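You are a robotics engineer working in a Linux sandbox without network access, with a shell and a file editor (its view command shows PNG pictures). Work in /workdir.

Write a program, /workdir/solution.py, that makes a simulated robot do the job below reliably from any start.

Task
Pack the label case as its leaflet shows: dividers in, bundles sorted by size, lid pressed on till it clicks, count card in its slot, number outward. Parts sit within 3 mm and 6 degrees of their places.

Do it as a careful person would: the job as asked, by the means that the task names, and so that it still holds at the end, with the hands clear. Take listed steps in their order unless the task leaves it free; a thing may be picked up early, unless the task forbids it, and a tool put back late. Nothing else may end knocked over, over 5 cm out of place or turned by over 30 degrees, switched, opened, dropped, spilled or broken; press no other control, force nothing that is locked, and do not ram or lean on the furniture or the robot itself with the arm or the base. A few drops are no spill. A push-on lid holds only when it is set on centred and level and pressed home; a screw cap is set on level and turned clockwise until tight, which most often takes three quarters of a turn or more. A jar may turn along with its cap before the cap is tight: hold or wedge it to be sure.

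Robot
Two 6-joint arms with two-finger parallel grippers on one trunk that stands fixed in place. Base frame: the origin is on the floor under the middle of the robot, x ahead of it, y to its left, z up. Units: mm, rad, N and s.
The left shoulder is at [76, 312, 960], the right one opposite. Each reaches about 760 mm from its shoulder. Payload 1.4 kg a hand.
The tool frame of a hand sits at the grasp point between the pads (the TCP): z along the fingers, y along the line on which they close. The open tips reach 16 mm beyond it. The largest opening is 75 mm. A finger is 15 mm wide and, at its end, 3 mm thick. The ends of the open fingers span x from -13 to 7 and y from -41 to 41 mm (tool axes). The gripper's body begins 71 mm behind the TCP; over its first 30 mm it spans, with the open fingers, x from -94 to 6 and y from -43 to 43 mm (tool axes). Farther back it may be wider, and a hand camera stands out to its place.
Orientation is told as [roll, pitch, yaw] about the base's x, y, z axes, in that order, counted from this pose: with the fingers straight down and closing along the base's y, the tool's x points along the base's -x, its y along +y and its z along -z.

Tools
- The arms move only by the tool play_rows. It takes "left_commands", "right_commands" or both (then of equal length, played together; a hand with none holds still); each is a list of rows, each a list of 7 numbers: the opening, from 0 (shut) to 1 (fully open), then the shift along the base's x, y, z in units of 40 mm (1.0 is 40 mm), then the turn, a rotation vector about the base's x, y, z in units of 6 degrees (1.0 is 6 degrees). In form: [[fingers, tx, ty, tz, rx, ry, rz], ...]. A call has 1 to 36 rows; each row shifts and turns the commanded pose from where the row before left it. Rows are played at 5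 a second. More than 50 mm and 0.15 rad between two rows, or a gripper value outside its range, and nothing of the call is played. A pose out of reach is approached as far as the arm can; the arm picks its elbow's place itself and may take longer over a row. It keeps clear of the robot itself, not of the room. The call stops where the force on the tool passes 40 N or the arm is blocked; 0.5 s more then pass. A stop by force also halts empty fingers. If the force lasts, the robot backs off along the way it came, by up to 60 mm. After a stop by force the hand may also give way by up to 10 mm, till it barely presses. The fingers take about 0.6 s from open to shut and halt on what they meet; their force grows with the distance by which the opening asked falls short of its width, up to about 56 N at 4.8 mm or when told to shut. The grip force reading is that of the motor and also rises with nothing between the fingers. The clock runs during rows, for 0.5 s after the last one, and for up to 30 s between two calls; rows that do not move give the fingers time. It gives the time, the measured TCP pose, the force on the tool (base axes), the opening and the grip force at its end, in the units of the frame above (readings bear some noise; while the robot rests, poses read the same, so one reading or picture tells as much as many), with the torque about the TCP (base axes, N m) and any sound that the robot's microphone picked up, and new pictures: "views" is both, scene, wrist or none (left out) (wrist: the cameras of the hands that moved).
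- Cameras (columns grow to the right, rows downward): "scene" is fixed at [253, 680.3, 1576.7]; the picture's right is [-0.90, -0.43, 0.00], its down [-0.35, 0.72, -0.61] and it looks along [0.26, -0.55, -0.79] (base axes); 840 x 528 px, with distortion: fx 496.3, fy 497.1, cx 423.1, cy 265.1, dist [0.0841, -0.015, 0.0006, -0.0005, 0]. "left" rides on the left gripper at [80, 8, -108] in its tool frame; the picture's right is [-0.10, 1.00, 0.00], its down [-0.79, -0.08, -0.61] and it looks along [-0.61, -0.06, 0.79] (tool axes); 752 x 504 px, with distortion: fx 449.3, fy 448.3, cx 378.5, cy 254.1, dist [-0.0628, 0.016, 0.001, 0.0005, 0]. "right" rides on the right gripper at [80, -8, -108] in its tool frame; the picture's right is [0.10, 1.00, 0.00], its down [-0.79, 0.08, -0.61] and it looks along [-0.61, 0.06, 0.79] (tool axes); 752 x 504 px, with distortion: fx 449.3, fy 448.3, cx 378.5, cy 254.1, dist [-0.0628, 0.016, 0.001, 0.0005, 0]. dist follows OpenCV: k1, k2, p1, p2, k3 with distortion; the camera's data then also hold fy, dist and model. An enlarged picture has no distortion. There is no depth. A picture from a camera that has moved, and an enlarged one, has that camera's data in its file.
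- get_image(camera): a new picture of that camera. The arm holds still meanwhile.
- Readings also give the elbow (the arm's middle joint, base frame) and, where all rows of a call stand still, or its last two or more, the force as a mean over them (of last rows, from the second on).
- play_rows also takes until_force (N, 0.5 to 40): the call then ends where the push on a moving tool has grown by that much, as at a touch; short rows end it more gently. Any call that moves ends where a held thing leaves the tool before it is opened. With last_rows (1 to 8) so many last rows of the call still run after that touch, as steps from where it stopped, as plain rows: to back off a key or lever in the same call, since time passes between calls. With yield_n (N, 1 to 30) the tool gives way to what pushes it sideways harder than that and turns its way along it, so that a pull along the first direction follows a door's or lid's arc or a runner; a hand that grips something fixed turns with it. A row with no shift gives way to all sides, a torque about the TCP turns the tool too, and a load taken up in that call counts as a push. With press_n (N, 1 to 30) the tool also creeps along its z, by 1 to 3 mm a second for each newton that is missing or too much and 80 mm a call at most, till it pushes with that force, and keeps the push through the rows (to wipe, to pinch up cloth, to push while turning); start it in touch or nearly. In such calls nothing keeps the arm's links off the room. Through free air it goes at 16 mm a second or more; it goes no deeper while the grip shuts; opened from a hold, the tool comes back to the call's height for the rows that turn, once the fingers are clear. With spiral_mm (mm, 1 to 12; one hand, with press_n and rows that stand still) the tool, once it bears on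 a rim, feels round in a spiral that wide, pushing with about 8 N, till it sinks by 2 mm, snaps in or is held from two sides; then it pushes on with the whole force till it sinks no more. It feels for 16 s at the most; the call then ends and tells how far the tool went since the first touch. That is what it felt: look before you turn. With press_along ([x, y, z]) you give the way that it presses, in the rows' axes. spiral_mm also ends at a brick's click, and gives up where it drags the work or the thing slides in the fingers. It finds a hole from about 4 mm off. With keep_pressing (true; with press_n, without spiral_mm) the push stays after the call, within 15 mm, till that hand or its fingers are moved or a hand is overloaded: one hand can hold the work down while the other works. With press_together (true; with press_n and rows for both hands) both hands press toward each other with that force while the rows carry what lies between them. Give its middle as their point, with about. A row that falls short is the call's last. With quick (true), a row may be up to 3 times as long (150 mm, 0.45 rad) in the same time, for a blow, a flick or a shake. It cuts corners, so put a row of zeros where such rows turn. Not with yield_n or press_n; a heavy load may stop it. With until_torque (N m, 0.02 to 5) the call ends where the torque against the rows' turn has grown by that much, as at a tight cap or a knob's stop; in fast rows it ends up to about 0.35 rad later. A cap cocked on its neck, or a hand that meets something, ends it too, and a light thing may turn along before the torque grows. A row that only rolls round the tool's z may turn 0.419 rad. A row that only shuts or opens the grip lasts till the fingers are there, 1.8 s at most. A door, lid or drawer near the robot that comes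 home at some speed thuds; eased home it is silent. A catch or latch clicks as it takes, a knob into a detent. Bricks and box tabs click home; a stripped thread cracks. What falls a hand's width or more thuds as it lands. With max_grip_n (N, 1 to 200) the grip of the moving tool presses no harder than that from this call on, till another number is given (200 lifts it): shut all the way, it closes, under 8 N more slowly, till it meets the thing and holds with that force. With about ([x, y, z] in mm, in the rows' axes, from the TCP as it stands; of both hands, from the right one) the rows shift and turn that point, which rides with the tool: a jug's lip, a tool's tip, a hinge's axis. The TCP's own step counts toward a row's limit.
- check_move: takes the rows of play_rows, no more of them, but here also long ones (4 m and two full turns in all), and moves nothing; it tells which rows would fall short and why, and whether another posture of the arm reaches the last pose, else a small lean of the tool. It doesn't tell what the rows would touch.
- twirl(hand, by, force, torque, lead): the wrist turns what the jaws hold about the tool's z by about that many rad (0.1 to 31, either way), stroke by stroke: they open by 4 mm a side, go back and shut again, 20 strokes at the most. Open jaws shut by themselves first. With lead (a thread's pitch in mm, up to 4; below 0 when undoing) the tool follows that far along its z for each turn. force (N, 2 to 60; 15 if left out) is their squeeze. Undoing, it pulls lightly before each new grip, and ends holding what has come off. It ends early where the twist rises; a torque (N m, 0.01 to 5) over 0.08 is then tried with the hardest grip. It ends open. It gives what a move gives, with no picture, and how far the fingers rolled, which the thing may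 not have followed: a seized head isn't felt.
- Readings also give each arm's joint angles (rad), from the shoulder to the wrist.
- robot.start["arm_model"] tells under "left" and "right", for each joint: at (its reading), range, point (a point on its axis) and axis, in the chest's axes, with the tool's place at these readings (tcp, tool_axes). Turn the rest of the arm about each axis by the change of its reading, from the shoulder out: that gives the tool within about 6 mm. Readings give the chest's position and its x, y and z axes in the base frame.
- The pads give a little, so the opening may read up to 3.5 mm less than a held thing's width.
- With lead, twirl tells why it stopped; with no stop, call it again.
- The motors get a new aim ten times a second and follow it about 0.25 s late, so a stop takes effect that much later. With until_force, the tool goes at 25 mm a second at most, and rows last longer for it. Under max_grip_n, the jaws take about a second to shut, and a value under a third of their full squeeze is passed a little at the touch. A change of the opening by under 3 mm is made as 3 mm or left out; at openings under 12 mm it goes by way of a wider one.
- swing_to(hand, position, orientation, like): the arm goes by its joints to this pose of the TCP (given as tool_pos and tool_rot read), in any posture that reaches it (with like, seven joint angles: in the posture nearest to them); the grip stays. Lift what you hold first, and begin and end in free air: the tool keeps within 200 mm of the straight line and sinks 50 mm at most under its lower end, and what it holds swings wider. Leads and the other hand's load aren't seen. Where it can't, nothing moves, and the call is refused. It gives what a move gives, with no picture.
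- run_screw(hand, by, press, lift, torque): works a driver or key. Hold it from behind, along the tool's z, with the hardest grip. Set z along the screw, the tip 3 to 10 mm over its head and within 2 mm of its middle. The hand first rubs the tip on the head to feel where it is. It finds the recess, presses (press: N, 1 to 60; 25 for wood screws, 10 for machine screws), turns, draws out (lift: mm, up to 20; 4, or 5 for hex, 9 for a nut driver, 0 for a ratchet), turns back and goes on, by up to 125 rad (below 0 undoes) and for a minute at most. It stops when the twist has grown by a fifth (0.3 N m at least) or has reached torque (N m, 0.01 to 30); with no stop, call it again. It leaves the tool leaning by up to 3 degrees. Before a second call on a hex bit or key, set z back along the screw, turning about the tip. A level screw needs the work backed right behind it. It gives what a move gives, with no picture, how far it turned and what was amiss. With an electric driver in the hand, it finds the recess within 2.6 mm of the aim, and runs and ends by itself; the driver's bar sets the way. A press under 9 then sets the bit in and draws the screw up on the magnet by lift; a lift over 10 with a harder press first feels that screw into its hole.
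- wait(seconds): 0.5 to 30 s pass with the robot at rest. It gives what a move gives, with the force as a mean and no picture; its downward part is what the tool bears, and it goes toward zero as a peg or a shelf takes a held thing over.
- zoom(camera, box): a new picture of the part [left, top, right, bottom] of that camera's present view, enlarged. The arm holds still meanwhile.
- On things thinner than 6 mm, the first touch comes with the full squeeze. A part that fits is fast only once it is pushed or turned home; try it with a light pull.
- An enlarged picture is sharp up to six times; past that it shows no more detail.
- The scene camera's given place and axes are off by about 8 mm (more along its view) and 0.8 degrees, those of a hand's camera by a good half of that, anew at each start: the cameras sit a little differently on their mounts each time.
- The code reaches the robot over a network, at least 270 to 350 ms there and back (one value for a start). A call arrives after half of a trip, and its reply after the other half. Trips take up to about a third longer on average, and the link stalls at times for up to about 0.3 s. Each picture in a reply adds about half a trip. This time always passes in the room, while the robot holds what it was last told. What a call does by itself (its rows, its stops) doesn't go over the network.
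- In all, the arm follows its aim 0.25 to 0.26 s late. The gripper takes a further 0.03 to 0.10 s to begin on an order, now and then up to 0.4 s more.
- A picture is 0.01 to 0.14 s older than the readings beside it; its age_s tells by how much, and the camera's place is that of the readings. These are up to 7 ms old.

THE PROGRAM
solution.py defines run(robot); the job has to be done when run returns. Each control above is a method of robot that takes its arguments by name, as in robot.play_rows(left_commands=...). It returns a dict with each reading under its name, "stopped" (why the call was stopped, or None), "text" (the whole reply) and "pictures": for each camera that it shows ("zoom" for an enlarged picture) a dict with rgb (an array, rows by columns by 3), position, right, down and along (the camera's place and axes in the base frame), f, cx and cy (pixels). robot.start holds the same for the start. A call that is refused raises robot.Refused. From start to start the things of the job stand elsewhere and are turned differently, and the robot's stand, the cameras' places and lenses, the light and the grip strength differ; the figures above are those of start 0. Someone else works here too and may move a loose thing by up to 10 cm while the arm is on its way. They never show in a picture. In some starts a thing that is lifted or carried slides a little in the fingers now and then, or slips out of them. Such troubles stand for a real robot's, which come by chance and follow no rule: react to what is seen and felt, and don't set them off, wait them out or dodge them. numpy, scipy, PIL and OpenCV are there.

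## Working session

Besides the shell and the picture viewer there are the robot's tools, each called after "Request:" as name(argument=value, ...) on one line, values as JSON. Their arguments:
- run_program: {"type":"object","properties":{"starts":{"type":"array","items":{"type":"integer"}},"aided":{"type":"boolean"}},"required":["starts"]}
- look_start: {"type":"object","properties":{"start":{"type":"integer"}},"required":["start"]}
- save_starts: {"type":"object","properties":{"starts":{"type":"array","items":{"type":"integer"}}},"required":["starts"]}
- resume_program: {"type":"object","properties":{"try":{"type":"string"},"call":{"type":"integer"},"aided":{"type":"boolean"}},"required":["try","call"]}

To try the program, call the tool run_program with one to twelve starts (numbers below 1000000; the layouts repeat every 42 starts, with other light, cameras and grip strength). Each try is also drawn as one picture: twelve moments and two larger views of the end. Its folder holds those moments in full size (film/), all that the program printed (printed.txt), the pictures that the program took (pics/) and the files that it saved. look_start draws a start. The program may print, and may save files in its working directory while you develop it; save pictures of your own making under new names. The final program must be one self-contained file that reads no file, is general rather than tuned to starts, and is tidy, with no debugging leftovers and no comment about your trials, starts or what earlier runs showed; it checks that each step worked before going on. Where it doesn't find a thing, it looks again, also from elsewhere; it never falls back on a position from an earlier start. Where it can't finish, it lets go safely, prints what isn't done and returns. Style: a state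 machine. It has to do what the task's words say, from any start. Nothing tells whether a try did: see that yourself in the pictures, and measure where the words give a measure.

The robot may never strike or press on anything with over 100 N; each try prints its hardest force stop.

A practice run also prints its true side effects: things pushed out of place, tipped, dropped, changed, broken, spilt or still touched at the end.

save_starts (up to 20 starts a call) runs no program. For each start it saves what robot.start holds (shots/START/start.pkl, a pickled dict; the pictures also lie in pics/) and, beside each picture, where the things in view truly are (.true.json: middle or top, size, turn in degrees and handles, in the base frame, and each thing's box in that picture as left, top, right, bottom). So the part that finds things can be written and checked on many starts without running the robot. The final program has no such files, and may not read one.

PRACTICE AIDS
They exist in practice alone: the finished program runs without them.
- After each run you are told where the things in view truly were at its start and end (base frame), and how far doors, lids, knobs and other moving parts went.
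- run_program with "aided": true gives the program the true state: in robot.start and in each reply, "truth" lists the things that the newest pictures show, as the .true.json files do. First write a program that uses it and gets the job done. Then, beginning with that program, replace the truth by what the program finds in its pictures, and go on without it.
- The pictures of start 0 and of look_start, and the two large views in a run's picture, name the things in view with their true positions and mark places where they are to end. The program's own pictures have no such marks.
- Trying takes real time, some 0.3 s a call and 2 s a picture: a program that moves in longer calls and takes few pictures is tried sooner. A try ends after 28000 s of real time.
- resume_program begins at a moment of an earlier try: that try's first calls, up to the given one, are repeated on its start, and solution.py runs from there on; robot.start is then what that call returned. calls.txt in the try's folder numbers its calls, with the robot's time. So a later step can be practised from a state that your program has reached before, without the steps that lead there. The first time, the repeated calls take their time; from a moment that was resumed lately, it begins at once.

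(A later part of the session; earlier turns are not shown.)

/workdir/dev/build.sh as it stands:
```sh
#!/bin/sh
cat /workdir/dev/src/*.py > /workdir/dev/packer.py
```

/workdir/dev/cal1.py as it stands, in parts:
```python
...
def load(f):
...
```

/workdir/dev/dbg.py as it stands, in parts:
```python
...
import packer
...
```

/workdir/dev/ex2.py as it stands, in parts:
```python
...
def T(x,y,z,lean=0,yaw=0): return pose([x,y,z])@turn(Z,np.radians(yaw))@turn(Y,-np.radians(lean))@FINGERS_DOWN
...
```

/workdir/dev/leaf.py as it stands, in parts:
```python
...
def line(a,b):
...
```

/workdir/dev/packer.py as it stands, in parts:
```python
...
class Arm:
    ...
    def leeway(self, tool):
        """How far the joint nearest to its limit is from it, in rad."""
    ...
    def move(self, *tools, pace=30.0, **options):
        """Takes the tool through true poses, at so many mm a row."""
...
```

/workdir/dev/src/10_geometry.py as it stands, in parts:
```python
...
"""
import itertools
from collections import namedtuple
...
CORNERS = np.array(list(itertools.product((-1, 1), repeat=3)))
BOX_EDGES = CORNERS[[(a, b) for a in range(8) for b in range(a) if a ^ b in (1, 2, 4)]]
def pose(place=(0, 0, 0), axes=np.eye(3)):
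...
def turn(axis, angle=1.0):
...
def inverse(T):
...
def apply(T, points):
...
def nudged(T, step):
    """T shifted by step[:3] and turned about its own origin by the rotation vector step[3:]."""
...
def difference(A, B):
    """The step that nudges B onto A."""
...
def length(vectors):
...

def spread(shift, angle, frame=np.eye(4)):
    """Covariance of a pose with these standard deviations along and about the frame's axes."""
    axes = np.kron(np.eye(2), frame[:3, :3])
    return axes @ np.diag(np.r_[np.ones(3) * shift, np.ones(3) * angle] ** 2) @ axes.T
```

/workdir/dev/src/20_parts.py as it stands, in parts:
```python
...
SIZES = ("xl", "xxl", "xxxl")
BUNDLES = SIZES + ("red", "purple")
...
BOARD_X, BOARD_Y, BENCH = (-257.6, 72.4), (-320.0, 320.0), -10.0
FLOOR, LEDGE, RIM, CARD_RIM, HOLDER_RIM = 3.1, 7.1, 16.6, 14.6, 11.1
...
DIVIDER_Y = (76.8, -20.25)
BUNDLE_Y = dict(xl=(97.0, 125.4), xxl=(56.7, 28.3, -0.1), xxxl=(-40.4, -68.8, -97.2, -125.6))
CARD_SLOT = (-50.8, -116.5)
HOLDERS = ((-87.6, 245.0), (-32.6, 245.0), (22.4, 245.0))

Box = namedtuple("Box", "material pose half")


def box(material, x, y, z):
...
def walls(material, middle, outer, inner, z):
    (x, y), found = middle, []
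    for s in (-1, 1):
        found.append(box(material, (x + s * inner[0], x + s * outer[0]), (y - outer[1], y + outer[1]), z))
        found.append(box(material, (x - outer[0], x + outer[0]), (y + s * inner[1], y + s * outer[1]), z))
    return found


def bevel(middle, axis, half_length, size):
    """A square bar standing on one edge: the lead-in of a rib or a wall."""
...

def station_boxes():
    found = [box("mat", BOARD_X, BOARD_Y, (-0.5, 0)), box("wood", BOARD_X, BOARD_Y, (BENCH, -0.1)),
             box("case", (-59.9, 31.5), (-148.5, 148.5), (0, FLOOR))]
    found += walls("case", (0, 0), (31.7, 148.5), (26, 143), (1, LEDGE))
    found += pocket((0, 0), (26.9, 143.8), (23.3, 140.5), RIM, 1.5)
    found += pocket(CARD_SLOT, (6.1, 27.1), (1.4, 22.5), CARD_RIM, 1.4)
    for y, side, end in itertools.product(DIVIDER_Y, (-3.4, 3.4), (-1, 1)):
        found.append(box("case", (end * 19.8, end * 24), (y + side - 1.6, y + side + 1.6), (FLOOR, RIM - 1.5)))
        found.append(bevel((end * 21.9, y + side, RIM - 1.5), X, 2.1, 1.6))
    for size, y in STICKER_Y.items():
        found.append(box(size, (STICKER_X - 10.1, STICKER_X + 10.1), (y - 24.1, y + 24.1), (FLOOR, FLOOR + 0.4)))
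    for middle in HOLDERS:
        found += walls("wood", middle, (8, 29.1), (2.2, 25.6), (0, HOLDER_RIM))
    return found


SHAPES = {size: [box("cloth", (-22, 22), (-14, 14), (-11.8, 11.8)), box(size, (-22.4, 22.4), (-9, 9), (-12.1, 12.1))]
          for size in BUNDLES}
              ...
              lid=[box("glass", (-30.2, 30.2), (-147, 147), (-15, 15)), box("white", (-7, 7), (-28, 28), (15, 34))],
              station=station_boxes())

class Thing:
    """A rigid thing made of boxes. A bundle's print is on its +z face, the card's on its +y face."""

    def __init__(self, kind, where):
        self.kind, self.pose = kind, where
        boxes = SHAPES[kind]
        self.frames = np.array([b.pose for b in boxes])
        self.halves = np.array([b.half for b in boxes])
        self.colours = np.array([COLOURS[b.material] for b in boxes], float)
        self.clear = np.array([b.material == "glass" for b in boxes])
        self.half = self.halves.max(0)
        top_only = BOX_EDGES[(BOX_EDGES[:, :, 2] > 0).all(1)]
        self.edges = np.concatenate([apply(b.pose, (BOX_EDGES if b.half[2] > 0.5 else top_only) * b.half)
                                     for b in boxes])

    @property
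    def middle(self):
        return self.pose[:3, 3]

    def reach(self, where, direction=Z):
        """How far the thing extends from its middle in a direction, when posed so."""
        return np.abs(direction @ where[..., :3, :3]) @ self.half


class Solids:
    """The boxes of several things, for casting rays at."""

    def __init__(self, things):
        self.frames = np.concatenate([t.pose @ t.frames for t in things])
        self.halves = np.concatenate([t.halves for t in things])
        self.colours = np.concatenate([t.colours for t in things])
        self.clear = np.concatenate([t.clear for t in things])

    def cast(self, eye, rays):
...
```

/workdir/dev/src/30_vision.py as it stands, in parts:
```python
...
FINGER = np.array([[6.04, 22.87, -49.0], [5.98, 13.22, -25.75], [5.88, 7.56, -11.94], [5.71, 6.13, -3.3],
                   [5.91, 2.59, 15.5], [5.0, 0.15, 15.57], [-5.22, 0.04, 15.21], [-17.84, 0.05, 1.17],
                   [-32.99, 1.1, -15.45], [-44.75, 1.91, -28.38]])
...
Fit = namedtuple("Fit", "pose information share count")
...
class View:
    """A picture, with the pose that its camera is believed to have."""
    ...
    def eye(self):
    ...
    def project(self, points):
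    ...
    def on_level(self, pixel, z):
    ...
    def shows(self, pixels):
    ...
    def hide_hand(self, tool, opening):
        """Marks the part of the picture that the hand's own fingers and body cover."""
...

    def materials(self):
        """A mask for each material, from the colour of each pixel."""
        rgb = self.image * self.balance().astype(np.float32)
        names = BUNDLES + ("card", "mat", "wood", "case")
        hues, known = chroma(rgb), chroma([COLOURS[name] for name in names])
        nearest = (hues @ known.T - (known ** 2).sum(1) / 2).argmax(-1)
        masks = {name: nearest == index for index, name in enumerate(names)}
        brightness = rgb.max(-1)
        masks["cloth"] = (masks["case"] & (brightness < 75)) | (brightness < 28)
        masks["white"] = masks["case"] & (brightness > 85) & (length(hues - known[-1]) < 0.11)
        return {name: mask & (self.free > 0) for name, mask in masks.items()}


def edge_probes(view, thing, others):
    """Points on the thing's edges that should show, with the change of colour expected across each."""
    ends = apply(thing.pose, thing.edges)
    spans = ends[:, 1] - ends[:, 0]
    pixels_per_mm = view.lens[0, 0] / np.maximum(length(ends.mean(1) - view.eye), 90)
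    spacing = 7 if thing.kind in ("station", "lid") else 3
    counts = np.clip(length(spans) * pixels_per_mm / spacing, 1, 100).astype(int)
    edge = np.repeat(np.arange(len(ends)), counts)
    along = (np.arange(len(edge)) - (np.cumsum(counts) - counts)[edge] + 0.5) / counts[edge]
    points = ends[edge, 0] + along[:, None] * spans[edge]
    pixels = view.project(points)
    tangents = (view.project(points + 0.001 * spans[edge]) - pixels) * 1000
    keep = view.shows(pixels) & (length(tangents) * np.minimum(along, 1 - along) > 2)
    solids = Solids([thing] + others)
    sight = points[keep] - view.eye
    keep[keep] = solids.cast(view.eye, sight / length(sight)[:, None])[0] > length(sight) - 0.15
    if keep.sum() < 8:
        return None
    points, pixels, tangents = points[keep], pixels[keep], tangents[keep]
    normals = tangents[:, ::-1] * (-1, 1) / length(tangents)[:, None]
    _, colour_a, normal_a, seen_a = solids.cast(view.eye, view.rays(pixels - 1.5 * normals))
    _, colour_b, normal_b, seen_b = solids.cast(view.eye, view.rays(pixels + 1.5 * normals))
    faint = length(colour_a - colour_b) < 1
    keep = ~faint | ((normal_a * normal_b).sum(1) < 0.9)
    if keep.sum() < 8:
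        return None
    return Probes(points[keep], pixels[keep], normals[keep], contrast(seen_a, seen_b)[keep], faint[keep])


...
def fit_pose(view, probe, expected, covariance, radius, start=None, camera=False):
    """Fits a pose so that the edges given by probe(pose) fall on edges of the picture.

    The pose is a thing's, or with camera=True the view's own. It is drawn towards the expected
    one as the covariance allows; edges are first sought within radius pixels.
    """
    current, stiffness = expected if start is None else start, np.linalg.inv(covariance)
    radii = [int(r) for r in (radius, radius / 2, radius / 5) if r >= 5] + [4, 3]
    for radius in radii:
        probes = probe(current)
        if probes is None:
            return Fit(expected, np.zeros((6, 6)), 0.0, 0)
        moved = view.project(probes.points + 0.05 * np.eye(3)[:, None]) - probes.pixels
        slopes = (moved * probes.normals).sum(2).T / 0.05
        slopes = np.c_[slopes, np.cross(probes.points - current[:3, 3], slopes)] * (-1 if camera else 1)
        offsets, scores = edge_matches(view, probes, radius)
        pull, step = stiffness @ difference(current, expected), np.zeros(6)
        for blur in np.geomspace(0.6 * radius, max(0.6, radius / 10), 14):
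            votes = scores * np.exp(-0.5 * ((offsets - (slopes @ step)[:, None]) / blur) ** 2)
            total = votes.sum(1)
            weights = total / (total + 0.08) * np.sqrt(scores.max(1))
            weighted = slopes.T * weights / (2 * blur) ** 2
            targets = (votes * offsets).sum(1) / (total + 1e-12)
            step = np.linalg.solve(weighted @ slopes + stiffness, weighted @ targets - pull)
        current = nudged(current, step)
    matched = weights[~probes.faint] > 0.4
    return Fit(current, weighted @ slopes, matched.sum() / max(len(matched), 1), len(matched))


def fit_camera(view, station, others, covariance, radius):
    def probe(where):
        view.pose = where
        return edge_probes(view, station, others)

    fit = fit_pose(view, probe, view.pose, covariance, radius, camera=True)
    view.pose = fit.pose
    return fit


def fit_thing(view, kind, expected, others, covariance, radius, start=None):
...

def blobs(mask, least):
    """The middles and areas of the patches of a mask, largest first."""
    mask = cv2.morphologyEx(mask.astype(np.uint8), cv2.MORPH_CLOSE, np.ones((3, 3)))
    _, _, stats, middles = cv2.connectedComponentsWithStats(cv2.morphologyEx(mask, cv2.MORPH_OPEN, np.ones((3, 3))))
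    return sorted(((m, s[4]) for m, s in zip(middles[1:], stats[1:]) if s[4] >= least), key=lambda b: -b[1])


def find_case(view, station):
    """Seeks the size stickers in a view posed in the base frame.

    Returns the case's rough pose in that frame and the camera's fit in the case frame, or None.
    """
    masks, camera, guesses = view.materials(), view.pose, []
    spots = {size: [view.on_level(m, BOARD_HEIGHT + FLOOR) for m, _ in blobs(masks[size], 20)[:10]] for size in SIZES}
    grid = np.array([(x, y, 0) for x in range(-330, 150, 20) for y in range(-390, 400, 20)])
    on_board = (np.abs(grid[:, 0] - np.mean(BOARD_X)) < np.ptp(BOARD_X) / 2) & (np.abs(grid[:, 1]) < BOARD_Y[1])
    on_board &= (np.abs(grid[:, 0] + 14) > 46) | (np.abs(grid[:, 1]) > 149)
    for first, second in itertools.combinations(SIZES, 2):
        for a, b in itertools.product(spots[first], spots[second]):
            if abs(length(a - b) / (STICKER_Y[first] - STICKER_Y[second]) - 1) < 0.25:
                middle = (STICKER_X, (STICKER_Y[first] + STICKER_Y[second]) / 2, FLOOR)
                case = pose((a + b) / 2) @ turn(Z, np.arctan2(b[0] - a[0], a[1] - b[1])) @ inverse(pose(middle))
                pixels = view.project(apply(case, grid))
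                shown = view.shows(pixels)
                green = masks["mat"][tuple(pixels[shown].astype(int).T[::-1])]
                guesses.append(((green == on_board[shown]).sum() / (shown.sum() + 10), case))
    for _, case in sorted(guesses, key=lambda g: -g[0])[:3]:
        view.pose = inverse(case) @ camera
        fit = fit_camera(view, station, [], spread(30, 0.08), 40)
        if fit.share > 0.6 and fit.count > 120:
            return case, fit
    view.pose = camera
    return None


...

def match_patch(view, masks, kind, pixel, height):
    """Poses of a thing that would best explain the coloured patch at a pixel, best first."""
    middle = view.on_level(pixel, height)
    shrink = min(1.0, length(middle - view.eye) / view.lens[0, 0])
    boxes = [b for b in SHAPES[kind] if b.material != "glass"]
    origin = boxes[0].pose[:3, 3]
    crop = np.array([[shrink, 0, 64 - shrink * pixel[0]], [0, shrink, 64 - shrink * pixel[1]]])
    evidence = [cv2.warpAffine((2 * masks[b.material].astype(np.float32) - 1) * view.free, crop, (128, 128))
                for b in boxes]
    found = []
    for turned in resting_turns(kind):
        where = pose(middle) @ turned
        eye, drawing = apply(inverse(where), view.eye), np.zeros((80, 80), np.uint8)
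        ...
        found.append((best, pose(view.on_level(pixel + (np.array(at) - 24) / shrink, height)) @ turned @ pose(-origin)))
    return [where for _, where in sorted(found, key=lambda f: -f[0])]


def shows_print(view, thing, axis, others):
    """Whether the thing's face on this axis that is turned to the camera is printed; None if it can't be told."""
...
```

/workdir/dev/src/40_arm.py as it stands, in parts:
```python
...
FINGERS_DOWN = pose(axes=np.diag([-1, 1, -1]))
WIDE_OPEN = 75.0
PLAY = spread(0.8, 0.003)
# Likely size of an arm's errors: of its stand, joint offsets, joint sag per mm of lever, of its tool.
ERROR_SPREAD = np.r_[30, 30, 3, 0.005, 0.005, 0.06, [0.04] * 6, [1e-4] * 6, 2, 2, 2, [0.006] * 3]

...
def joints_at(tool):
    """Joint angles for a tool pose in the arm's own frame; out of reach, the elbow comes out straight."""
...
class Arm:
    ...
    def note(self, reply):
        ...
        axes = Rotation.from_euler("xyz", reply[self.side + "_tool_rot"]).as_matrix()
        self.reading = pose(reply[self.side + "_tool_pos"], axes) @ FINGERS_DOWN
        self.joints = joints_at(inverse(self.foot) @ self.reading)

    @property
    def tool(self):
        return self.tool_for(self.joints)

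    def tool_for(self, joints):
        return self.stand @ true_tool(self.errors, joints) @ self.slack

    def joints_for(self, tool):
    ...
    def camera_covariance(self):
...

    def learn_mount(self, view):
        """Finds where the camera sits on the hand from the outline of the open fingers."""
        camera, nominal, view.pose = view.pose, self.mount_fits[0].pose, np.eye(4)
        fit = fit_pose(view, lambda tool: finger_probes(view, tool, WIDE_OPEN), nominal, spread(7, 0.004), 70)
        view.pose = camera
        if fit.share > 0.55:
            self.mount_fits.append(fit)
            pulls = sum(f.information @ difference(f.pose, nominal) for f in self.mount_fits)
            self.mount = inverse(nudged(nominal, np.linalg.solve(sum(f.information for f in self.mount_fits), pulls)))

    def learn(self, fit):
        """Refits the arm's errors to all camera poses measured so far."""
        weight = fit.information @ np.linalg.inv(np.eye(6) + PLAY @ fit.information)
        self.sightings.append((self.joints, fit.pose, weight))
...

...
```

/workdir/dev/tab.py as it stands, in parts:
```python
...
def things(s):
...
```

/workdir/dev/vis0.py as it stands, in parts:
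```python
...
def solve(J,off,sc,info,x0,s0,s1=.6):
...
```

View /workdir/pics/m1.png

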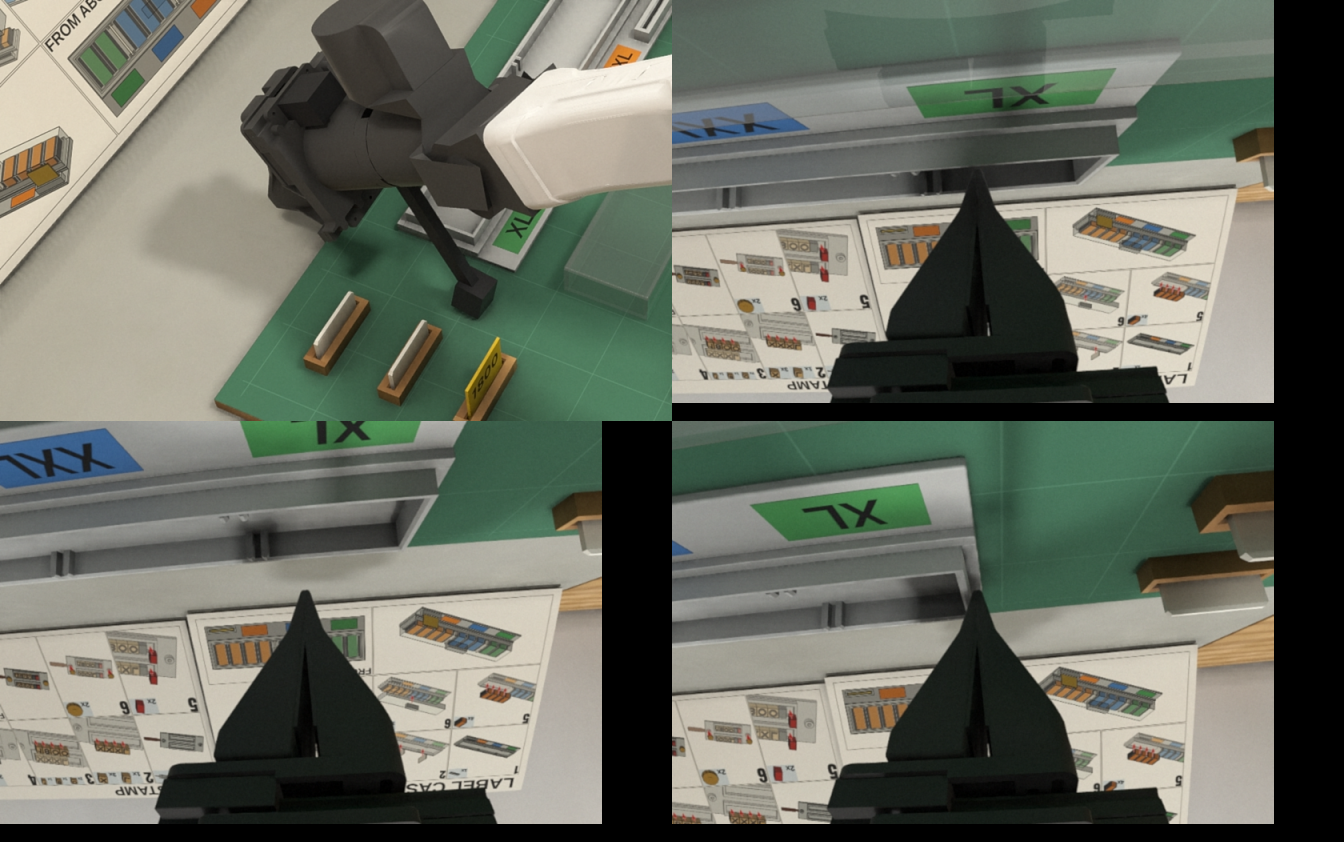

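```bash
cd /workdir; cat > solution.py <<'EOF'
import sys,re; sys.path.insert(0,'/workdir/dev')
from ex2 import *
def run(robot):
    a=Arm(robot,'left'); r=Arm(robot,'right'); r.move(T(280,-480,950),pace=45); rng=np.random.default_rng(int(a.reading[1,3])); out=[]
    a.move(T(380,300,930),pace=45)
    for k in range(170):
        y,z,lean,yaw=rng.uniform(-80,480),rng.uniform(745,930),rng.uniform(-45,40),rng.uniform(-100,100)
        P=T(400,y,z,lean,yaw); Q=T(120,y,z,lean,yaw)
        if a.leeway(P)<0.05: continue
        row=lambda d:[1,*(d[:3]/40).tolist(),*(d[3:]/np.radians(6)).tolist()]
        o=robot.check_move(left_commands=[row(difference(P,a.reading)),row(difference(Q,P))]); out.append((y,z,lean,yaw,o['text']))
    pickle.dump(out,open('out.pkl','wb'))
EOF
```

```text
(no output)
```

Request:
run_program(starts=[0,1], aided=true)

```text
start 0: the program ran to its end; ended at 48 s after 131 calls; force stops 0; side effects: none; picture: runs/011_start0/film.png
truly, at the start (base frame, mm): divider middle [650.0, 245.0, 753.0], turned 0.0 degrees; divider middle [595.0, 245.0, 753.0], turned 0.0 degrees; xxl label bundle middle [423.0, 282.0, 752.0], turned -73.0 degrees; xxxl label bundle middle [402.0, 175.0, 752.0], turned -83.0 degrees; xl label bundle middle [388.0, 116.0, 752.0], turned -27.0 degrees; xxxl label bundle middle [414.0, 19.0, 752.0], turned 24.0 degrees; xxxl label bundle middle [419.0, -89.0, 752.0], turned 157.0 degrees; xxl label bundle middle [408.0, -175.0, 752.0], turned -99.0 degrees; xl label bundle middle [374.0, -314.0, 752.0], turned 36.0 degrees; xxxl label bundle middle [531.0, -212.0, 752.0], turned -127.0 degrees; xxl label bundle middle [592.0, -223.0, 752.0], turned 14.0 degrees; count card middle [540.0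, 245.0, 760.0], turned -90.0 degrees; case lid middle [500.0, 0.0, 764.0], turned -90.0 degrees; l label bundle middle [408.0, -35.0, 752.0], turned -94.0 degrees; spare label bundle middle [435.0, -378.0, 742.0], turned -84.0 degrees; green work board middle [535.0, 0.0, 740.0], turned -90.0 degrees
truly, at the end (base frame, mm): divider middle [650.0, 245.0, 753.0], turned 0.0 degrees; divider middle [595.0, 245.0, 753.0], turned 0.0 degrees; xxl label bundle middle [423.0, 282.0, 752.0], turned -73.0 degrees; xxxl label bundle middle [402.0, 175.0, 752.0], turned -83.0 degrees; xl label bundle middle [388.0, 116.0, 752.0], turned -27.0 degrees; xxxl label bundle middle [414.0, 19.0, 752.0], turned 24.0 degrees; xxxl label bundle middle [419.0, -89.0, 752.0], turned 157.0 degrees; xxl label bundle middle [408.0, -175.0, 752.0], turned -99.0 degrees; xl label bundle middle [374.0, -314.0, 752.0], turned 36.0 degrees; xxxl label bundle middle [531.0, -212.0, 752.0], turned -127.0 degrees; xxl label bundle middle [592.0, -223.0, 752.0], turned 14.0 degrees; count card middle [540.0, 245.0, 760.0], turned -90.0 degrees; case lid middle [500.0, 0.0, 764.0], turned -90.0 degrees; spare label bundle middle [435.0, -378.0, 742.0], turned -84.0 degrees; small square tray middle [470.0, -490.0, 741.0], turned -90.0 degrees; thread reel middle [515.0, -380.0, 757.0], turned 90.0 degrees

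start 1: the program ran to its end; ended at 49 s after 133 calls; force stops 0; side effects: none; picture: runs/011_start1/film.png
truly, at the start (base frame, mm): divider middle [550.0, 295.0, 753.0], turned 0.0 degrees; divider middle [495.0, 295.0, 753.0], turned 0.0 degrees; xxl label bundle middle [342.0, 333.0, 752.0], turned 125.0 degrees; xxxl label bundle middle [351.0, 268.0, 752.0], turned -110.0 degrees; xl label bundle middle [308.0, 155.0, 752.0], turned -85.0 degrees; xxxl label bundle middle [272.0, 104.0, 752.0], turned -95.0 degrees; xxxl label bundle middle [316.0, -70.0, 752.0], turned -129.0 degrees; xxl label bundle middle [308.0, -125.0, 752.0], turned -99.0 degrees; xl label bundle middle [353.0, -269.0, 752.0], turned -135.0 degrees; xxxl label bundle middle [398.0, -144.0, 752.0], turned 76.0 degrees; xxl label bundle middle [476.0, -234.0, 752.0], turned -32.0 degrees; count card middle [440.0, 295.0, 760.0], turned -90.0 degrees; case lid middle [400.0, 50.0, 764.0], turned -90.0 degrees; l label bundle middle [308.0, 15.0, 752.0], turned -94.0 degrees; green work board middle [435.0, 50.0, 740.0], turned -90.0 degrees; label case middle [513.0, 50.0, 748.0], turned -90.0 degrees
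truly, at the end (base frame, mm): divider middle [550.0, 295.0, 753.0], turned 0.0 degrees; divider middle [495.0, 295.0, 753.0], turned 0.0 degrees; xxl label bundle middle [342.0, 333.0, 752.0], turned 125.0 degrees; xxxl label bundle middle [351.0, 268.0, 752.0], turned -110.0 degrees; xl label bundle middle [308.0, 155.0, 752.0], turned -85.0 degrees; xxxl label bundle middle [272.0, 104.0, 752.0], turned -95.0 degrees; xxxl label bundle middle [316.0, -70.0, 752.0], turned -129.0 degrees; xxl label bundle middle [308.0, -125.0, 752.0], turned -99.0 degrees; xl label bundle middle [353.0, -269.0, 752.0], turned -135.0 degrees; xxxl label bundle middle [398.0, -144.0, 752.0], turned 76.0 degrees; xxl label bundle middle [476.0, -234.0, 752.0], turned -32.0 degrees; count card middle [440.0, 295.0, 760.0], turned -90.0 degrees; case lid middle [400.0, 50.0, 764.0], turned -90.0 degrees; small square tray middle [370.0, -440.0, 741.0], turned -90.0 degrees; spare label bundle middle [335.0, -328.0, 742.0], turned -84.0 degrees; thread reel middle [415.0, -330.0, 757.0], turned 90.0 degrees
```

```bash
cd /workdir; cat > dev/t3.py <<'EOF'
from ex2 import *
import re,collections
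O=sum((pickle.load(open(f'runs/011_start{s}/out.pkl','rb')) for s in (0,1)),[])
print(collections.Counter(re.sub(r'[-\d.]+','#',o[4])[:150] for o in O).most_common(5))
im=np.full((700,1300,3),255,np.uint8); D=[]
for y,z,lean,yaw,t in O:
    m=re.search(r"row 2: the arm would meet the robot's body; short by ([\d.]+)",t)
    if 'row 1' in t: continue
    if m: x=120+float(m.group(1))
    elif 'every' in t: x=120
    else: continue
    P=T(x,y,z,lean,yaw); c=apply(P,[88,8,-118]); D.append((P,bool(m)))
    col=(0,0,255) if m else (0,160,0)
    cv2.circle(im,(int(c[1]+150),int(c[0]*2+50)),3,col,-1); cv2.putText(im,'%d'%(c[2]/10),(int(c[1]+153),int(c[0]*2+50)),0,.33,(0,0,0))
    cv2.circle(im,(int((c[2]-780)*1.7+750),int(c[0]*2+50)),3,col if abs(c[1]-300)>110 else (255,0,0),-1)
for x in range(0,301,50): cv2.line(im,(0,x*2+50),(1300,x*2+50),(200,200,200)); cv2.putText(im,str(x),(0,x*2+48),0,.4,(0,0,0))
for y in range(-100,600,100): cv2.putText(im,str(y),(y+150,12),0,.4,(0,0,0))
for z in range(800,1100,50): cv2.putText(im,str(z),(int((z-780)*1.7+750),12),0,.4,(0,0,0))
cv2.imwrite('pics/m1.png',im[:560]); pickle.dump(D,open('dev/self.pkl','wb'))
EOF
rm -f pics/m1.png; python dev/t3.py
```

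```text
[("left hand would fall short: row # (row #: the arm would meet the robot's body; short by # mm and # rad; no clear posture reaches the last pose from he", 214), ('every row is in reach', 28), ('left hand would fall short: row # (row #: joint # at its end (# is at the shoulder); short by # mm and # rad; no clear posture reaches the last pose f', 18)]
```

View /workdir/pics/m1.png

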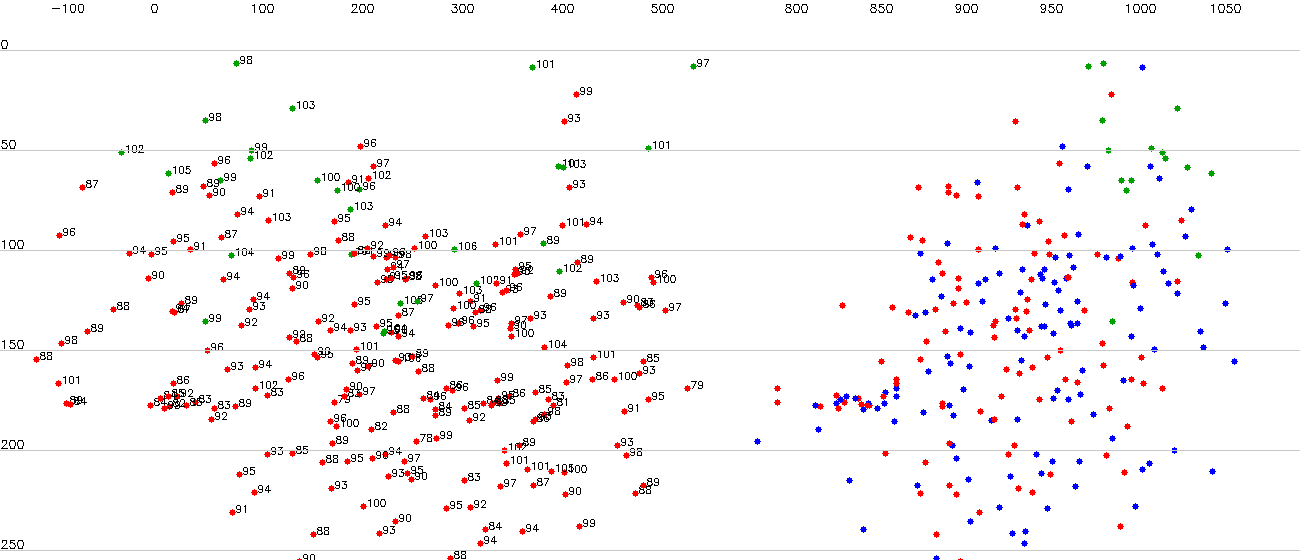

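```bash
cd /workdir; python - <<'EOF'
p='dev/src/20_parts.py'; s=open(p).read()
s=s.replace('''def station_boxes():
    found = [box("mat", BOARD_X, BOARD_Y, (-0.5, 0)), box("wood", BOARD_X, BOARD_Y, (BENCH, -0.1)),
             box("case", (-59.9, 31.5), (-148.5, 148.5), (0, FLOOR))]
''','''def board_boxes():
    found = [box("mat", BOARD_X, BOARD_Y, (-0.5, 0)), box("wood", BOARD_X, BOARD_Y, (BENCH, -0.1))]
    for middle in HOLDERS:
        found += walls("wood", middle, (8, 29.1), (2.2, 25.6), (0, HOLDER_RIM))
    return found


def case_boxes():
    found = [box("case", (-59.9, 31.5), (-148.5, 148.5), (0, FLOOR))]
''')
s=s.replace('''    for middle in HOLDERS:
        found += walls("wood", middle, (8, 29.1), (2.2, 25.6), (0, HOLDER_RIM))
    return found


SHAPES''','''    return found


SHAPES''')
s=s.replace("station=station_boxes())","board=board_boxes(), case=case_boxes(), station=board_boxes() + case_boxes())")
s=s.replace('''        return np.abs(direction @ where[..., :3, :3]) @ self.half
''','''        return np.abs(direction @ where[..., :3, :3]) @ self.half

    def outline(self):
        """Points along the edges of its main box, in its own axes."""
        ends = BOX_EDGES * self.half
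        return np.concatenate([np.linspace(a, b, 2 + int(length(b - a) / 12)) for a, b in ends])

    def twins(self):
        """The turns that leave it as good as unchanged."""
        axes = dict(card=[], divider=[X, Y, Z]).get(self.kind, [Z])
        return np.array([np.eye(4)] + [turn(axis, np.pi) for axis in axes])
''')
open(p,'w').write(s)

p='dev/src/30_vision.py'; s=open(p).read()
s=s.replace('''def find_case(view, station):
    """Seeks the size stickers in a view posed in the base frame.

    Returns the case's rough pose in that frame and the camera's fit in the case frame, or None.
    """''','''def find_case(view, model):
    """Seeks the size stickers in a view whose frame has z = 0 on the board.

    Returns the case's rough pose in that frame and the camera's fit in the case's own frame, or None.
    """''')
s=s.replace("BOARD_HEIGHT + FLOOR","FLOOR").replace("fit = fit_camera(view, station, [], spread(30, 0.08), 40)","fit = fit_camera(view, Thing(model, pose()), [], inverse(case) @ view.pose, spread(30, 0.08), 40)")
s=s.replace("        view.pose = inverse(case) @ camera\n","").replace("    view.pose = camera\n    return None","    return None").replace("masks, camera, guesses = view.materials(), view.pose, []","masks, guesses = view.materials, []")
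s=s.replace('''def fit_camera(view, station, others, covariance, radius):
    def probe(where):
        view.pose = where
        return edge_probes(view, station, others)

    fit = fit_pose(view, probe, view.pose, covariance, radius, camera=True)
    view.pose = fit.pose
    return fit
''','''def fit_camera(view, landmark, others, expected, covariance, radius):
    def probe(where):
        trial.pose = where
        return edge_probes(trial, landmark, others)

    trial = copy.copy(view)
    return fit_pose(trial, probe, expected, covariance, radius, camera=True)
''')
s=s.replace('''    def materials(self):''','''    @functools.cached_property
    def materials(self):''').replace('spacing = 7 if thing.kind in ("station", "lid") else 3','spacing = 7 if thing.half.max() > 100 else 3')
open(p,'w').write(s)
p='dev/src/10_geometry.py'; s=open(p).read()
s=s.replace("import itertools","import copy\nimport functools\nimport itertools")
s=s.replace('''def spread(''','''def levelled(T):
    """T set down on the board, with only its turn about z kept."""
    return pose(T[:3, 3] * (1, 1, 0)) @ turn(Z, np.arctan2(T[1, 0], T[0, 0]))


def spread(''')
open(p,'w').write(s)
p='dev/src/40_arm.py'; s=open(p).read()
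s=s.replace('''        self.reading = pose(reply[self.side + "_tool_pos"], axes) @ FINGERS_DOWN
        self.joints = joints_at(inverse(self.foot) @ self.reading)
''','''        self.reading = pose(reply[self.side + "_tool_pos"], axes) @ FINGERS_DOWN

    @property
    def joints(self):
        return joints_at(inverse(self.foot) @ self.reading)
''')
s=s.replace('''    def learn_mount(self, view):''','''    def view_of(self, picture):
        view = View(picture)
        self.reading = view.pose @ self.mount_fits[0].pose
        if self.width > WIDE_OPEN - 0.3 and len(self.mount_fits) < 6:
            self.learn_mount(view)
        view.pose = self.tool @ self.mount
        view.hide_hand(self.tool, self.width)
        return view

    def look(self):
        return self.view_of(self.robot.get_image(camera=self.side)["pictures"][self.side])

    def learn_mount(self, view):''')
s=s.replace('''        camera, nominal, view.pose = view.pose, self.mount_fits[0].pose, np.eye(4)
''','''        nominal, view.pose = self.mount_fits[0].pose, np.eye(4)
''').replace("        view.pose = camera\n","")
s=s.replace('''            pulls = sum(f.information @ difference(f.pose, nominal) for f in self.mount_fits)
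            self.mount = inverse(nudged(nominal, np.linalg.solve(sum(f.information for f in self.mount_fits), pulls)))
''','''            self.mount = inverse(merged(self.mount_fits).pose)
''')
s=s.replace("weight = fit.information @ np.linalg.inv(np.eye(6) + PLAY @ fit.information)","weight = loosened(fit, PLAY).information")
s=s.replace("np.r_[30, 30, 3,","np.r_[30, 30, 10,")
open(p,'w').write(s)
p='dev/src/30_vision.py'; s=open(p).read()
s=s.replace('''def blobs(mask''','''def loosened(fit, covariance):
    return fit._replace(information=fit.information @ np.linalg.inv(np.eye(6) + covariance @ fit.information))


def merged(fits):
    first, information = fits[0].pose, sum(fit.information for fit in fits)
    pull = sum(fit.information @ difference(fit.pose, first) for fit in fits)
    step = np.linalg.solve(information + np.linalg.inv(spread(30, 0.1)), pull)
    return fits[0]._replace(pose=nudged(first, step), information=information)


def blobs(mask''')
open(p,'w').write(s)
EOF
cat > dev/src/50_workplace.py <<'EOF'
# ---------------------------------------------------------------------------------- workplace

WORK_AREA = np.array([[-330, -440], [150, 400]])


class Workplace:
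    """What is known of the things on the bench, kept up to date from the hand cameras."""

    def __init__(self):
        self.board, self.case, self.things = Thing("board", pose()), Thing("case", pose()), []
        self.held = self.in_hand = self.as_gripped = None

    def others(self, thing=None):
        return [t for t in [self.board, self.case] + self.things if t is not thing]

    def in_case(self, thing):
        x, y, _ = apply(inverse(self.case.pose), thing.middle)
        return thing is not self.held and -60 < x < 32 and abs(y) < 149

    def observe(self, arm):
        """Takes a picture, and finds its camera, the case and what the hand holds."""
        view = arm.look()
        if not arm.sightings:
            found = find_case(view, "station")
            if not found:
                return view
            arm.learn(found[1])
        if self.held:
            self.held.pose = arm.tool @ self.in_hand
        self.place_camera(arm, view)
        if self.held:
            self.find_held(arm, view)
        return view

    def place_camera(self, arm, view):
        expected, covariance = arm.tool @ arm.mount, 4 * arm.camera_covariance()
        doubt = np.trace(covariance[:3, :3]) ** 0.5 / 200 + np.trace(covariance[3:, 3:]) ** 0.5
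        radius = np.clip(view.lens[0, 0] * doubt, 15, 40)
        lever = np.c_[np.r_[X, 0, 0, 0], np.r_[Y, 0, 0, 0], np.r_[np.cross(Z, expected[:3, 3] - self.case.middle), Z]]
        drift = lever @ np.diag([1.5, 1.5, 0.01]) ** 2 @ lever.T
        by_board = fit_camera(view, self.board, self.others(self.board), expected, covariance, radius)
        by_case = fit_camera(view, self.case, self.others(self.case), expected, covariance + 4 * drift, radius + 5)
        case_seen = by_case.share > 0.5 and by_case.count > 50
        fits = [loosened(by_case, drift)] * case_seen + [by_board] * (by_board.share > 0.5 and by_board.count > 30)
        if fits:
            arm.learn(merged(fits))
        view.pose = arm.tool @ arm.mount
        if case_seen:
            self.move_case(view.pose @ inverse(by_case.pose) @ self.case.pose, view.eye)
        elif by_case.count > 50:
            found = find_case(view, "case")
            if found:
                self.move_case(view.pose @ inverse(found[1].pose), view.eye)

    def move_case(self, where, eye):
        near = pose(np.clip(apply(inverse(where), eye)[1], -140, 140) * Y)
        change = levelled(where @ near) @ inverse(self.case.pose @ near)
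        for thing in [t for t in self.things if self.in_case(t)] + [self.case]:
            thing.pose = change @ thing.pose

    def find_held(self, arm, view):
        tool, slide = arm.tool, spread((2, 0.3, 2), (0.01, 0.08, 0.01), arm.tool)
        fit = fit_thing(view, self.held.kind, tool @ self.as_gripped, self.others(self.held), slide, 15, tool @ self.in_hand)
        if fit.share > 0.4:
            self.in_hand = inverse(tool) @ fit.pose
        self.held.pose = tool @ self.in_hand

    def fit_resting(self, view, kind, guess, others, radius=12):
        """Fits a thing that lies somewhere; if it lies flat on the board or the bench, it is held to that."""
        fit = fit_thing(view, kind, guess, others, spread((6, 6, 3), 0.03 if kind == "lid" else 0.15), radius)
        axes = fit.pose[:3, :3]
        up = axes[:, np.abs(axes[2]).argmax()]
        flat = nudged(fit.pose, np.r_[0, 0, 0, np.cross(up * np.sign(up[2]), Z)])
        x, y, z = flat[:3, 3]
        level = 0 if BOARD_X[0] < x < BOARD_X[1] and abs(y) < BOARD_Y[1] else BENCH
        sink = level + Thing(kind, flat).reach(flat) - z
        if abs(up[2]) > 0.992 and abs(sink) < 6 and not self.in_case(Thing(kind, flat)):
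            flat[:3, 3] = view.on_level(view.project(flat[:3, 3]), z + sink)
            resting = fit_thing(view, kind, flat, others, spread((3, 3, 0.4), (0.005, 0.005, 0.1)), 5)
            if resting.share > fit.share - 0.15:
                return resting
        return fit

    def find_again(self, view, thing):
        """Whether the thing is about where it was, which updates its pose; None if it doesn't show."""
        fit = self.fit_resting(view, thing.kind, thing.pose, self.others(thing))
        if fit.count < 25:
            return None
        if fit.share > 0.55:
            thing.pose = fit.pose
            self.find_print(view, thing)
        return fit.share > 0.55

    def find_print(self, view, thing):
        """Turns a thing's pose over if its print shows on the other side than believed."""
        if thing.kind in SIZES + ("card",):
            axis, flip = (1, Z) if thing.kind == "card" else (2, X)
            printed = shows_print(view, thing, axis, self.others(thing))
            if printed is not None:
                thing.print_seen = True
                if printed != (apply(inverse(thing.pose), view.eye)[axis] > 0):
                    thing.pose = thing.pose @ turn(flip, np.pi)

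    def take_stock(self, view):
        """Forgets the things that are gone from a view, and adds those that are new in it."""
        for thing in list(self.things):
            in_range = length(thing.middle - view.eye) < 400 and view.shows(view.project(thing.middle))
            if in_range and not thing.packed and self.find_again(view, thing) is False:
                self.things.remove(thing)
        for middle, kind in itertools.product(HOLDERS, ("card", "divider")):
            guess = pose((*middle, SHAPES[kind][0].half[2])) @ turn(Z, np.pi / 2)
            if length(guess[:3, 3] - view.eye) < 400:
                self.add_best(view, kind, [guess])
        for kind in ("lid",) + BUNDLES + ("card", "divider"):
            material, heights = SHAPES[kind][-1].material, dict(lid=[39.5]).get(kind, [10])
            if kind in BUNDLES or sum(t.kind == kind for t in self.things) < sum(s.kind == kind for s in STEPS):
                for pixel, _ in blobs(view.materials[material] & self.unexplained(view, material), 60)[:12]:
                    spot = view.on_level(pixel, heights[0])
                    near = length(spot - view.eye) < 450 and (WORK_AREA[0] < spot[:2]).all() and (spot[:2] < WORK_AREA[1]).all()
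                    if near and self.unexplained(view, material)[int(pixel[1]), int(pixel[0])]:
                        self.add_best(view, kind, [g for z in heights for g in match_patch(view, kind, pixel, z)])

    def unexplained(self, view, material):
        """The pixels where nothing known would show this material."""
        mask = np.ones(view.free.shape, np.uint8)
        for thing in self.others():
            for b in SHAPES[thing.kind]:
                if b.material == material or (material, b.material) == ("white", "case"):
                    corners = view.project(apply(thing.pose @ b.pose, CORNERS * (b.half + 2)))
                    cv2.fillConvexPoly(mask, cv2.convexHull(np.clip(corners, -9999, 9999).astype(np.int32)), 0)
        return mask > 0

    def add_best(self, view, kind, guesses):
        fits = [self.fit_resting(view, kind, g, self.others()) for g in guesses if not self.taken(g)]
        fits = [f for f in fits if f.share > 0.65 and f.count > 30 and not self.taken(f.pose)]
        if fits:
            self.things.append(Thing(kind, max(fits, key=lambda f: f.share).pose))
            self.find_print(view, self.things[-1])

    def taken(self, where):
        return any(length(t.middle - where[:3, 3]) < 12 for t in self.things if t.kind != "lid")


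EOF
python - <<'EOF'
p='/workdir/dev/src/30_vision.py'; s=open(p).read()
s=s.replace("def match_patch(view, masks, kind, pixel, height):","def match_patch(view, kind, pixel, height):").replace("2 * masks[b.material]","2 * view.materials[b.material]")
s=s.replace('''    """Poses of a thing that would best explain the coloured patch at a pixel, best first."""''','''    """The few poses of a thing that would best explain the coloured patch at a pixel."""''')
s=s.replace('''    return [where for _, where in sorted(found, key=lambda f: -f[0])]
''','''    return [where for score, where in sorted(found, key=lambda f: -f[0])[:3] if score > 100]
''')
s=s.replace("return Fit(current, weighted @ slopes, matched.sum() / max(len(matched), 1), len(matched))","return Fit(current, weighted @ slopes, float(matched.sum() / max(len(matched), 1)), len(matched))")
open(p,'w').write(s)
p='/workdir/dev/src/20_parts.py'; s=open(p).read()
s=s.replace("        self.kind, self.pose = kind, where\n","        self.kind, self.pose, self.print_seen, self.packed = kind, where, False, False\n")
s=s.replace('''Box = namedtuple("Box", "material pose half")
''','''Step = namedtuple("Step", "kind goal")
STEPS = ([Step("divider", pose((0, y, FLOOR + 13))) for y in DIVIDER_Y]
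         + [Step(size, pose((0, y, FLOOR + 12))) for size in SIZES for y in BUNDLE_Y[size]]
         + [Step("lid", pose((0, 0, LEDGE + 15))), Step("card", pose((*CARD_SLOT, FLOOR + 20)) @ turn(Z, np.pi / 2))])

Box = namedtuple("Box", "material pose half")
''')
open(p,'w').write(s)
EOF
cat > /workdir/dev/src/60_planning.py <<'EOF'
# ----------------------------------------------------------------------------------- planning

TIP_CORNERS = np.array([[6, 0, 15.5], [-5.2, 0, 15.2]])
PAD = np.array([0.4, 0, 11])
# For each kind: how far its top is gripped, and how far above its place it may be let go.
GRIP_DEPTH = dict.fromkeys(SIZES, 7.0) | dict(divider=9.0, card=13.0, lid=12.0)
RELEASE_HEIGHT = dict.fromkeys(SIZES, 11.0) | dict(divider=6.0, card=4.0, lid=0.0)
RELAY_COST = 3.0

Plan = namedtuple("Plan", "arm thing grip approach width gap target final cost")


@functools.lru_cache
def hand_points(opening):
    """Points on the fingers, the body and the camera of a hand, in its tool axes."""
    points = []
    for z, count in ((15.5, 4), (10, 3), (4, 3), (-3, 3), (-12, 4), (-24, 4), (-38, 5), (-55, 5)):
        thickness = np.interp(z, FINGER[:5, 2], FINGER[:5, 1])
        across = np.linspace(-5.2 - 0.9 * (15.5 - z), 6, count)
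        sides = [s * min(opening / 2 + t, 46) for s in (-1, 1) for t in (0, thickness)]
        points += itertools.product(across, sides, [z])
    points += itertools.product((-94, -70, -45, 6), np.linspace(-43, 43, 7), [-71])
    points += itertools.product((-96, -44, 8), (-46, 46), (-101, -150))
    points += [(x, y, z) for x, z in ((88, -102), (102, -120), (86, -132)) for y in (-19, -6, 6, 19)]
    return np.array(points + [(65, 0, -114), (40, 0, -120)], float)


def surroundings(robot_frame):
    """Boxes to keep out of: the robot's slab and arm feet, and the bench away from the board."""
    own = [box("case", (-100, 150), (-600, 600), (0, 850))]
    own += [box("case", (-20, 120), (y - 70, y + 70), (0, 1100)) for y in (-300, 300)]
    bench = [box("case", (205, 500), (-700, 700), (BENCH, 300)), box("case", (-160, 205), (-700, -362), (BENCH, 50)),
             box("case", (-300, 205), (-700, -420), (BENCH, 90)), box("case", (-300, 205), (400, 700), (BENCH, 110))]
    return [b._replace(pose=robot_frame @ b.pose) for b in own] + bench


class Relief:
    """A height map of boxes, grown by several margins, for telling how much room a pose leaves."""
    MARGINS, ORIGIN = (12, 7, 4, 2, 1), np.array([-700, -700])

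    def __init__(self, boxes):
        heights, self.layers = np.full((1050, 1400), BENCH, np.float32), {}
        for corners in sorted((apply(b.pose, CORNERS * b.half) for b in boxes), key=lambda c: c[:, 2].max()):
            cells = (corners[:, :2] - self.ORIGIN)[:, ::-1].round().astype(np.int32)
            cv2.fillConvexPoly(heights, cv2.convexHull(cells), float(corners[:, 2].max()))
        for margin in range(1, max(self.MARGINS) + 1):
            heights = cv2.dilate(heights, cv2.getStructuringElement((cv2.MORPH_RECT, cv2.MORPH_CROSS)[margin % 2], (3, 3)))
            if margin in self.MARGINS:
                self.layers[margin] = heights + margin

    def room(self, poses, points):
        """For each pose, the widest margin that the points keep when carried there."""
        found = np.zeros(len(poses))
        for part in np.array_split(np.arange(len(poses)), 1 + len(poses) // 2000):
            placed = apply(poses[part], points)
            cells = np.moveaxis((placed[..., :2] - self.ORIGIN + 0.5).astype(int), -1, 0)
            cells, z = np.ravel_multi_index(cells, self.layers[1].shape, mode="clip"), placed[..., 2]
            for margin in self.MARGINS:
                clear = (z > self.layers[margin].ravel()[cells]).all(1)
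                found[part[clear]] = margin
                part, cells, z = part[~clear], cells[~clear], z[~clear]
        return found

    def free_spots(self, count):
        """The middles of the widest empty patches of the board."""
        distance = cv2.distanceTransform((np.abs(self.layers[1] - 1) < 0.5).astype(np.uint8), cv2.DIST_L2, 5)
        for _ in range(count):
            _, widest, _, at = cv2.minMaxLoc(distance)
            if widest > 27:
                cv2.circle(distance, at, 55, 0, -1)
                yield self.ORIGIN + at[::-1]


@functools.lru_cache
def grips_on(kind):
    """The grips to choose from: tool poses in the thing's axes, widths, and whether each can serve to pack it."""
    half, flips = Thing(kind, None).half, turn(Z, [0, np.pi])[:, None]
    top, width = (34, 56) if kind == "lid" else (half[2], 2 * half[1])
    ways = [(np.eye(4), width, True)] + [(turn(Z, np.pi / 2), 2 * half[0], False)] * (kind == "divider")
    found = []
    for way, width, final in ways:
        tools = (flips @ way @ turn(Y, np.radians(np.arange(-54, 46, 3))) @ FINGERS_DOWN @ pose(-PAD)).reshape(-1, 4, 4)
        tools[:, 2, 3] += top - GRIP_DEPTH[kind] - apply(tools, TIP_CORNERS)[..., 2].min(1)
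        found += [(tool, width, final) for tool in tools]
    if kind in SIZES:
        for way, width in ((turn(Z, np.pi / 2), 2 * half[0]), (np.eye(4), 2 * half[1]), (turn(X, np.pi / 2), 2 * half[2])):
            tools = way @ flips @ turn(Y, np.radians(np.arange(0, 360, 10))) @ FINGERS_DOWN @ pose(-PAD - 3 * Z)
            found += [(tool, width, False) for tool in tools.reshape(-1, 4, 4)]
    return tuple(map(np.array, zip(*found)))


def backed_off(tool, distance):
    """The tool raised as steeply as the plane of its pads allows."""
    closing = tool[..., :3, 1]
    up = Z - closing * closing[..., 2:]
    return pose(distance * up / np.maximum(length(up), 0.1)[..., None]) @ tool


class Planner:
    """Chooses grips, set-down places, viewpoints and paths among the things as they now lie."""

    def __init__(self, place, arms, without=None):
        self.place, self.arms = place, arms
        boxes = [b._replace(pose=t.pose @ b.pose) for t in place.others(without) for b in SHAPES[t.kind]]
        self.relief = Relief(boxes + surroundings(arms[0].robot_frame))

    def strain(self, arm, tools, openings):
        """How awkward each tool pose is for an arm: leaning, near a joint's limit, or hemmed in."""
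        shape, tools = tools.shape[:-2], tools.reshape(-1, 4, 4)
        openings, costs = np.broadcast_to(openings, shape).ravel(), np.full(len(tools), np.inf)
        index = np.flatnonzero((tools[:, 2, 2] < -0.55) & (np.abs(tools[:, 2, 1]) < 0.65))
        if len(index):
            leeway = np.minimum(arm.leeway(tools[index]), arm.leeway(backed_off(tools[index], 35)))
            index, leeway = index[leeway > 0.06], leeway[leeway > 0.06]
            costs[index] = np.arccos(np.minimum(-tools[index, 2, 2], 1)) ** 2 + 3 * np.maximum(0.25 - leeway, 0)
        for opening in np.unique(openings[index]):
            same = index[openings[index] == opening]
            room = np.minimum(*(self.relief.room(backed_off(tools[same], up), hand_points(opening)) for up in (0, 12)))
            costs[same] += np.where(room > 0, 1.5 / np.maximum(room, 1), np.inf)
        return costs.reshape(shape)

    def picks(self, arm, thing, poses):
        """For each pose and grip: the least cost of picking up, with the tool pose and finger gap that give it."""
        grips, widths, _ = grips_on(thing.kind)
        skews = (0, -0.1, 0.1, -0.2, 0.2) if thing.kind in ("divider", "card") else (0,)
        pivot = pose((thing.half[2] - GRIP_DEPTH[thing.kind] / 2) * Z)
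        ways = [(skew, gap, pivot @ turn(X, skew) @ inverse(pivot) @ grips) for skew in skews for gap in (7.0, 3.5)]
        costs = np.array([self.strain(arm, poses[:, None] @ tools, widths + 2 * gap) + 60 * skew ** 2 + 2 / gap
                          for skew, gap, tools in ways])
        return costs.min(0), costs.argmin(0), ways

    def puts(self, arm, thing, poses, final):
        """For each pose and grip: the least cost of setting down, with the pose in which the thing is let go."""
        grips, widths, packs = grips_on(thing.kind)
        thin = thing.kind in ("divider", "card")
        tips = np.array((0, -0.07, 0.07, -0.14, 0.14) if thin else (0,) if final else (0, -0.25, 0.25, -0.5, 0.5))
        if thin:
            foot = pose(-thing.half[2] * Z)
            targets = poses @ (foot @ turn(X, tips) @ inverse(foot))[:, None]
        else:
            targets = poses @ turn(X, tips)[:, None]
            targets[..., 2, 3] += thing.reach(targets) - thing.reach(poses)
        tools = pose(final * RELEASE_HEIGHT[thing.kind] * Z) @ targets[:, :, None] @ grips
        costs = self.strain(arm, tools, np.maximum(widths + 5, 13)) + ((200 if thin else 4) * tips ** 2)[:, None, None]
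        costs[..., final & ~packs] = np.inf
        return costs.min(0), targets[costs.argmin(0), np.arange(len(poses))[:, None]]

    def resting_places(self, thing):
        if thing.kind in ("divider", "card"):
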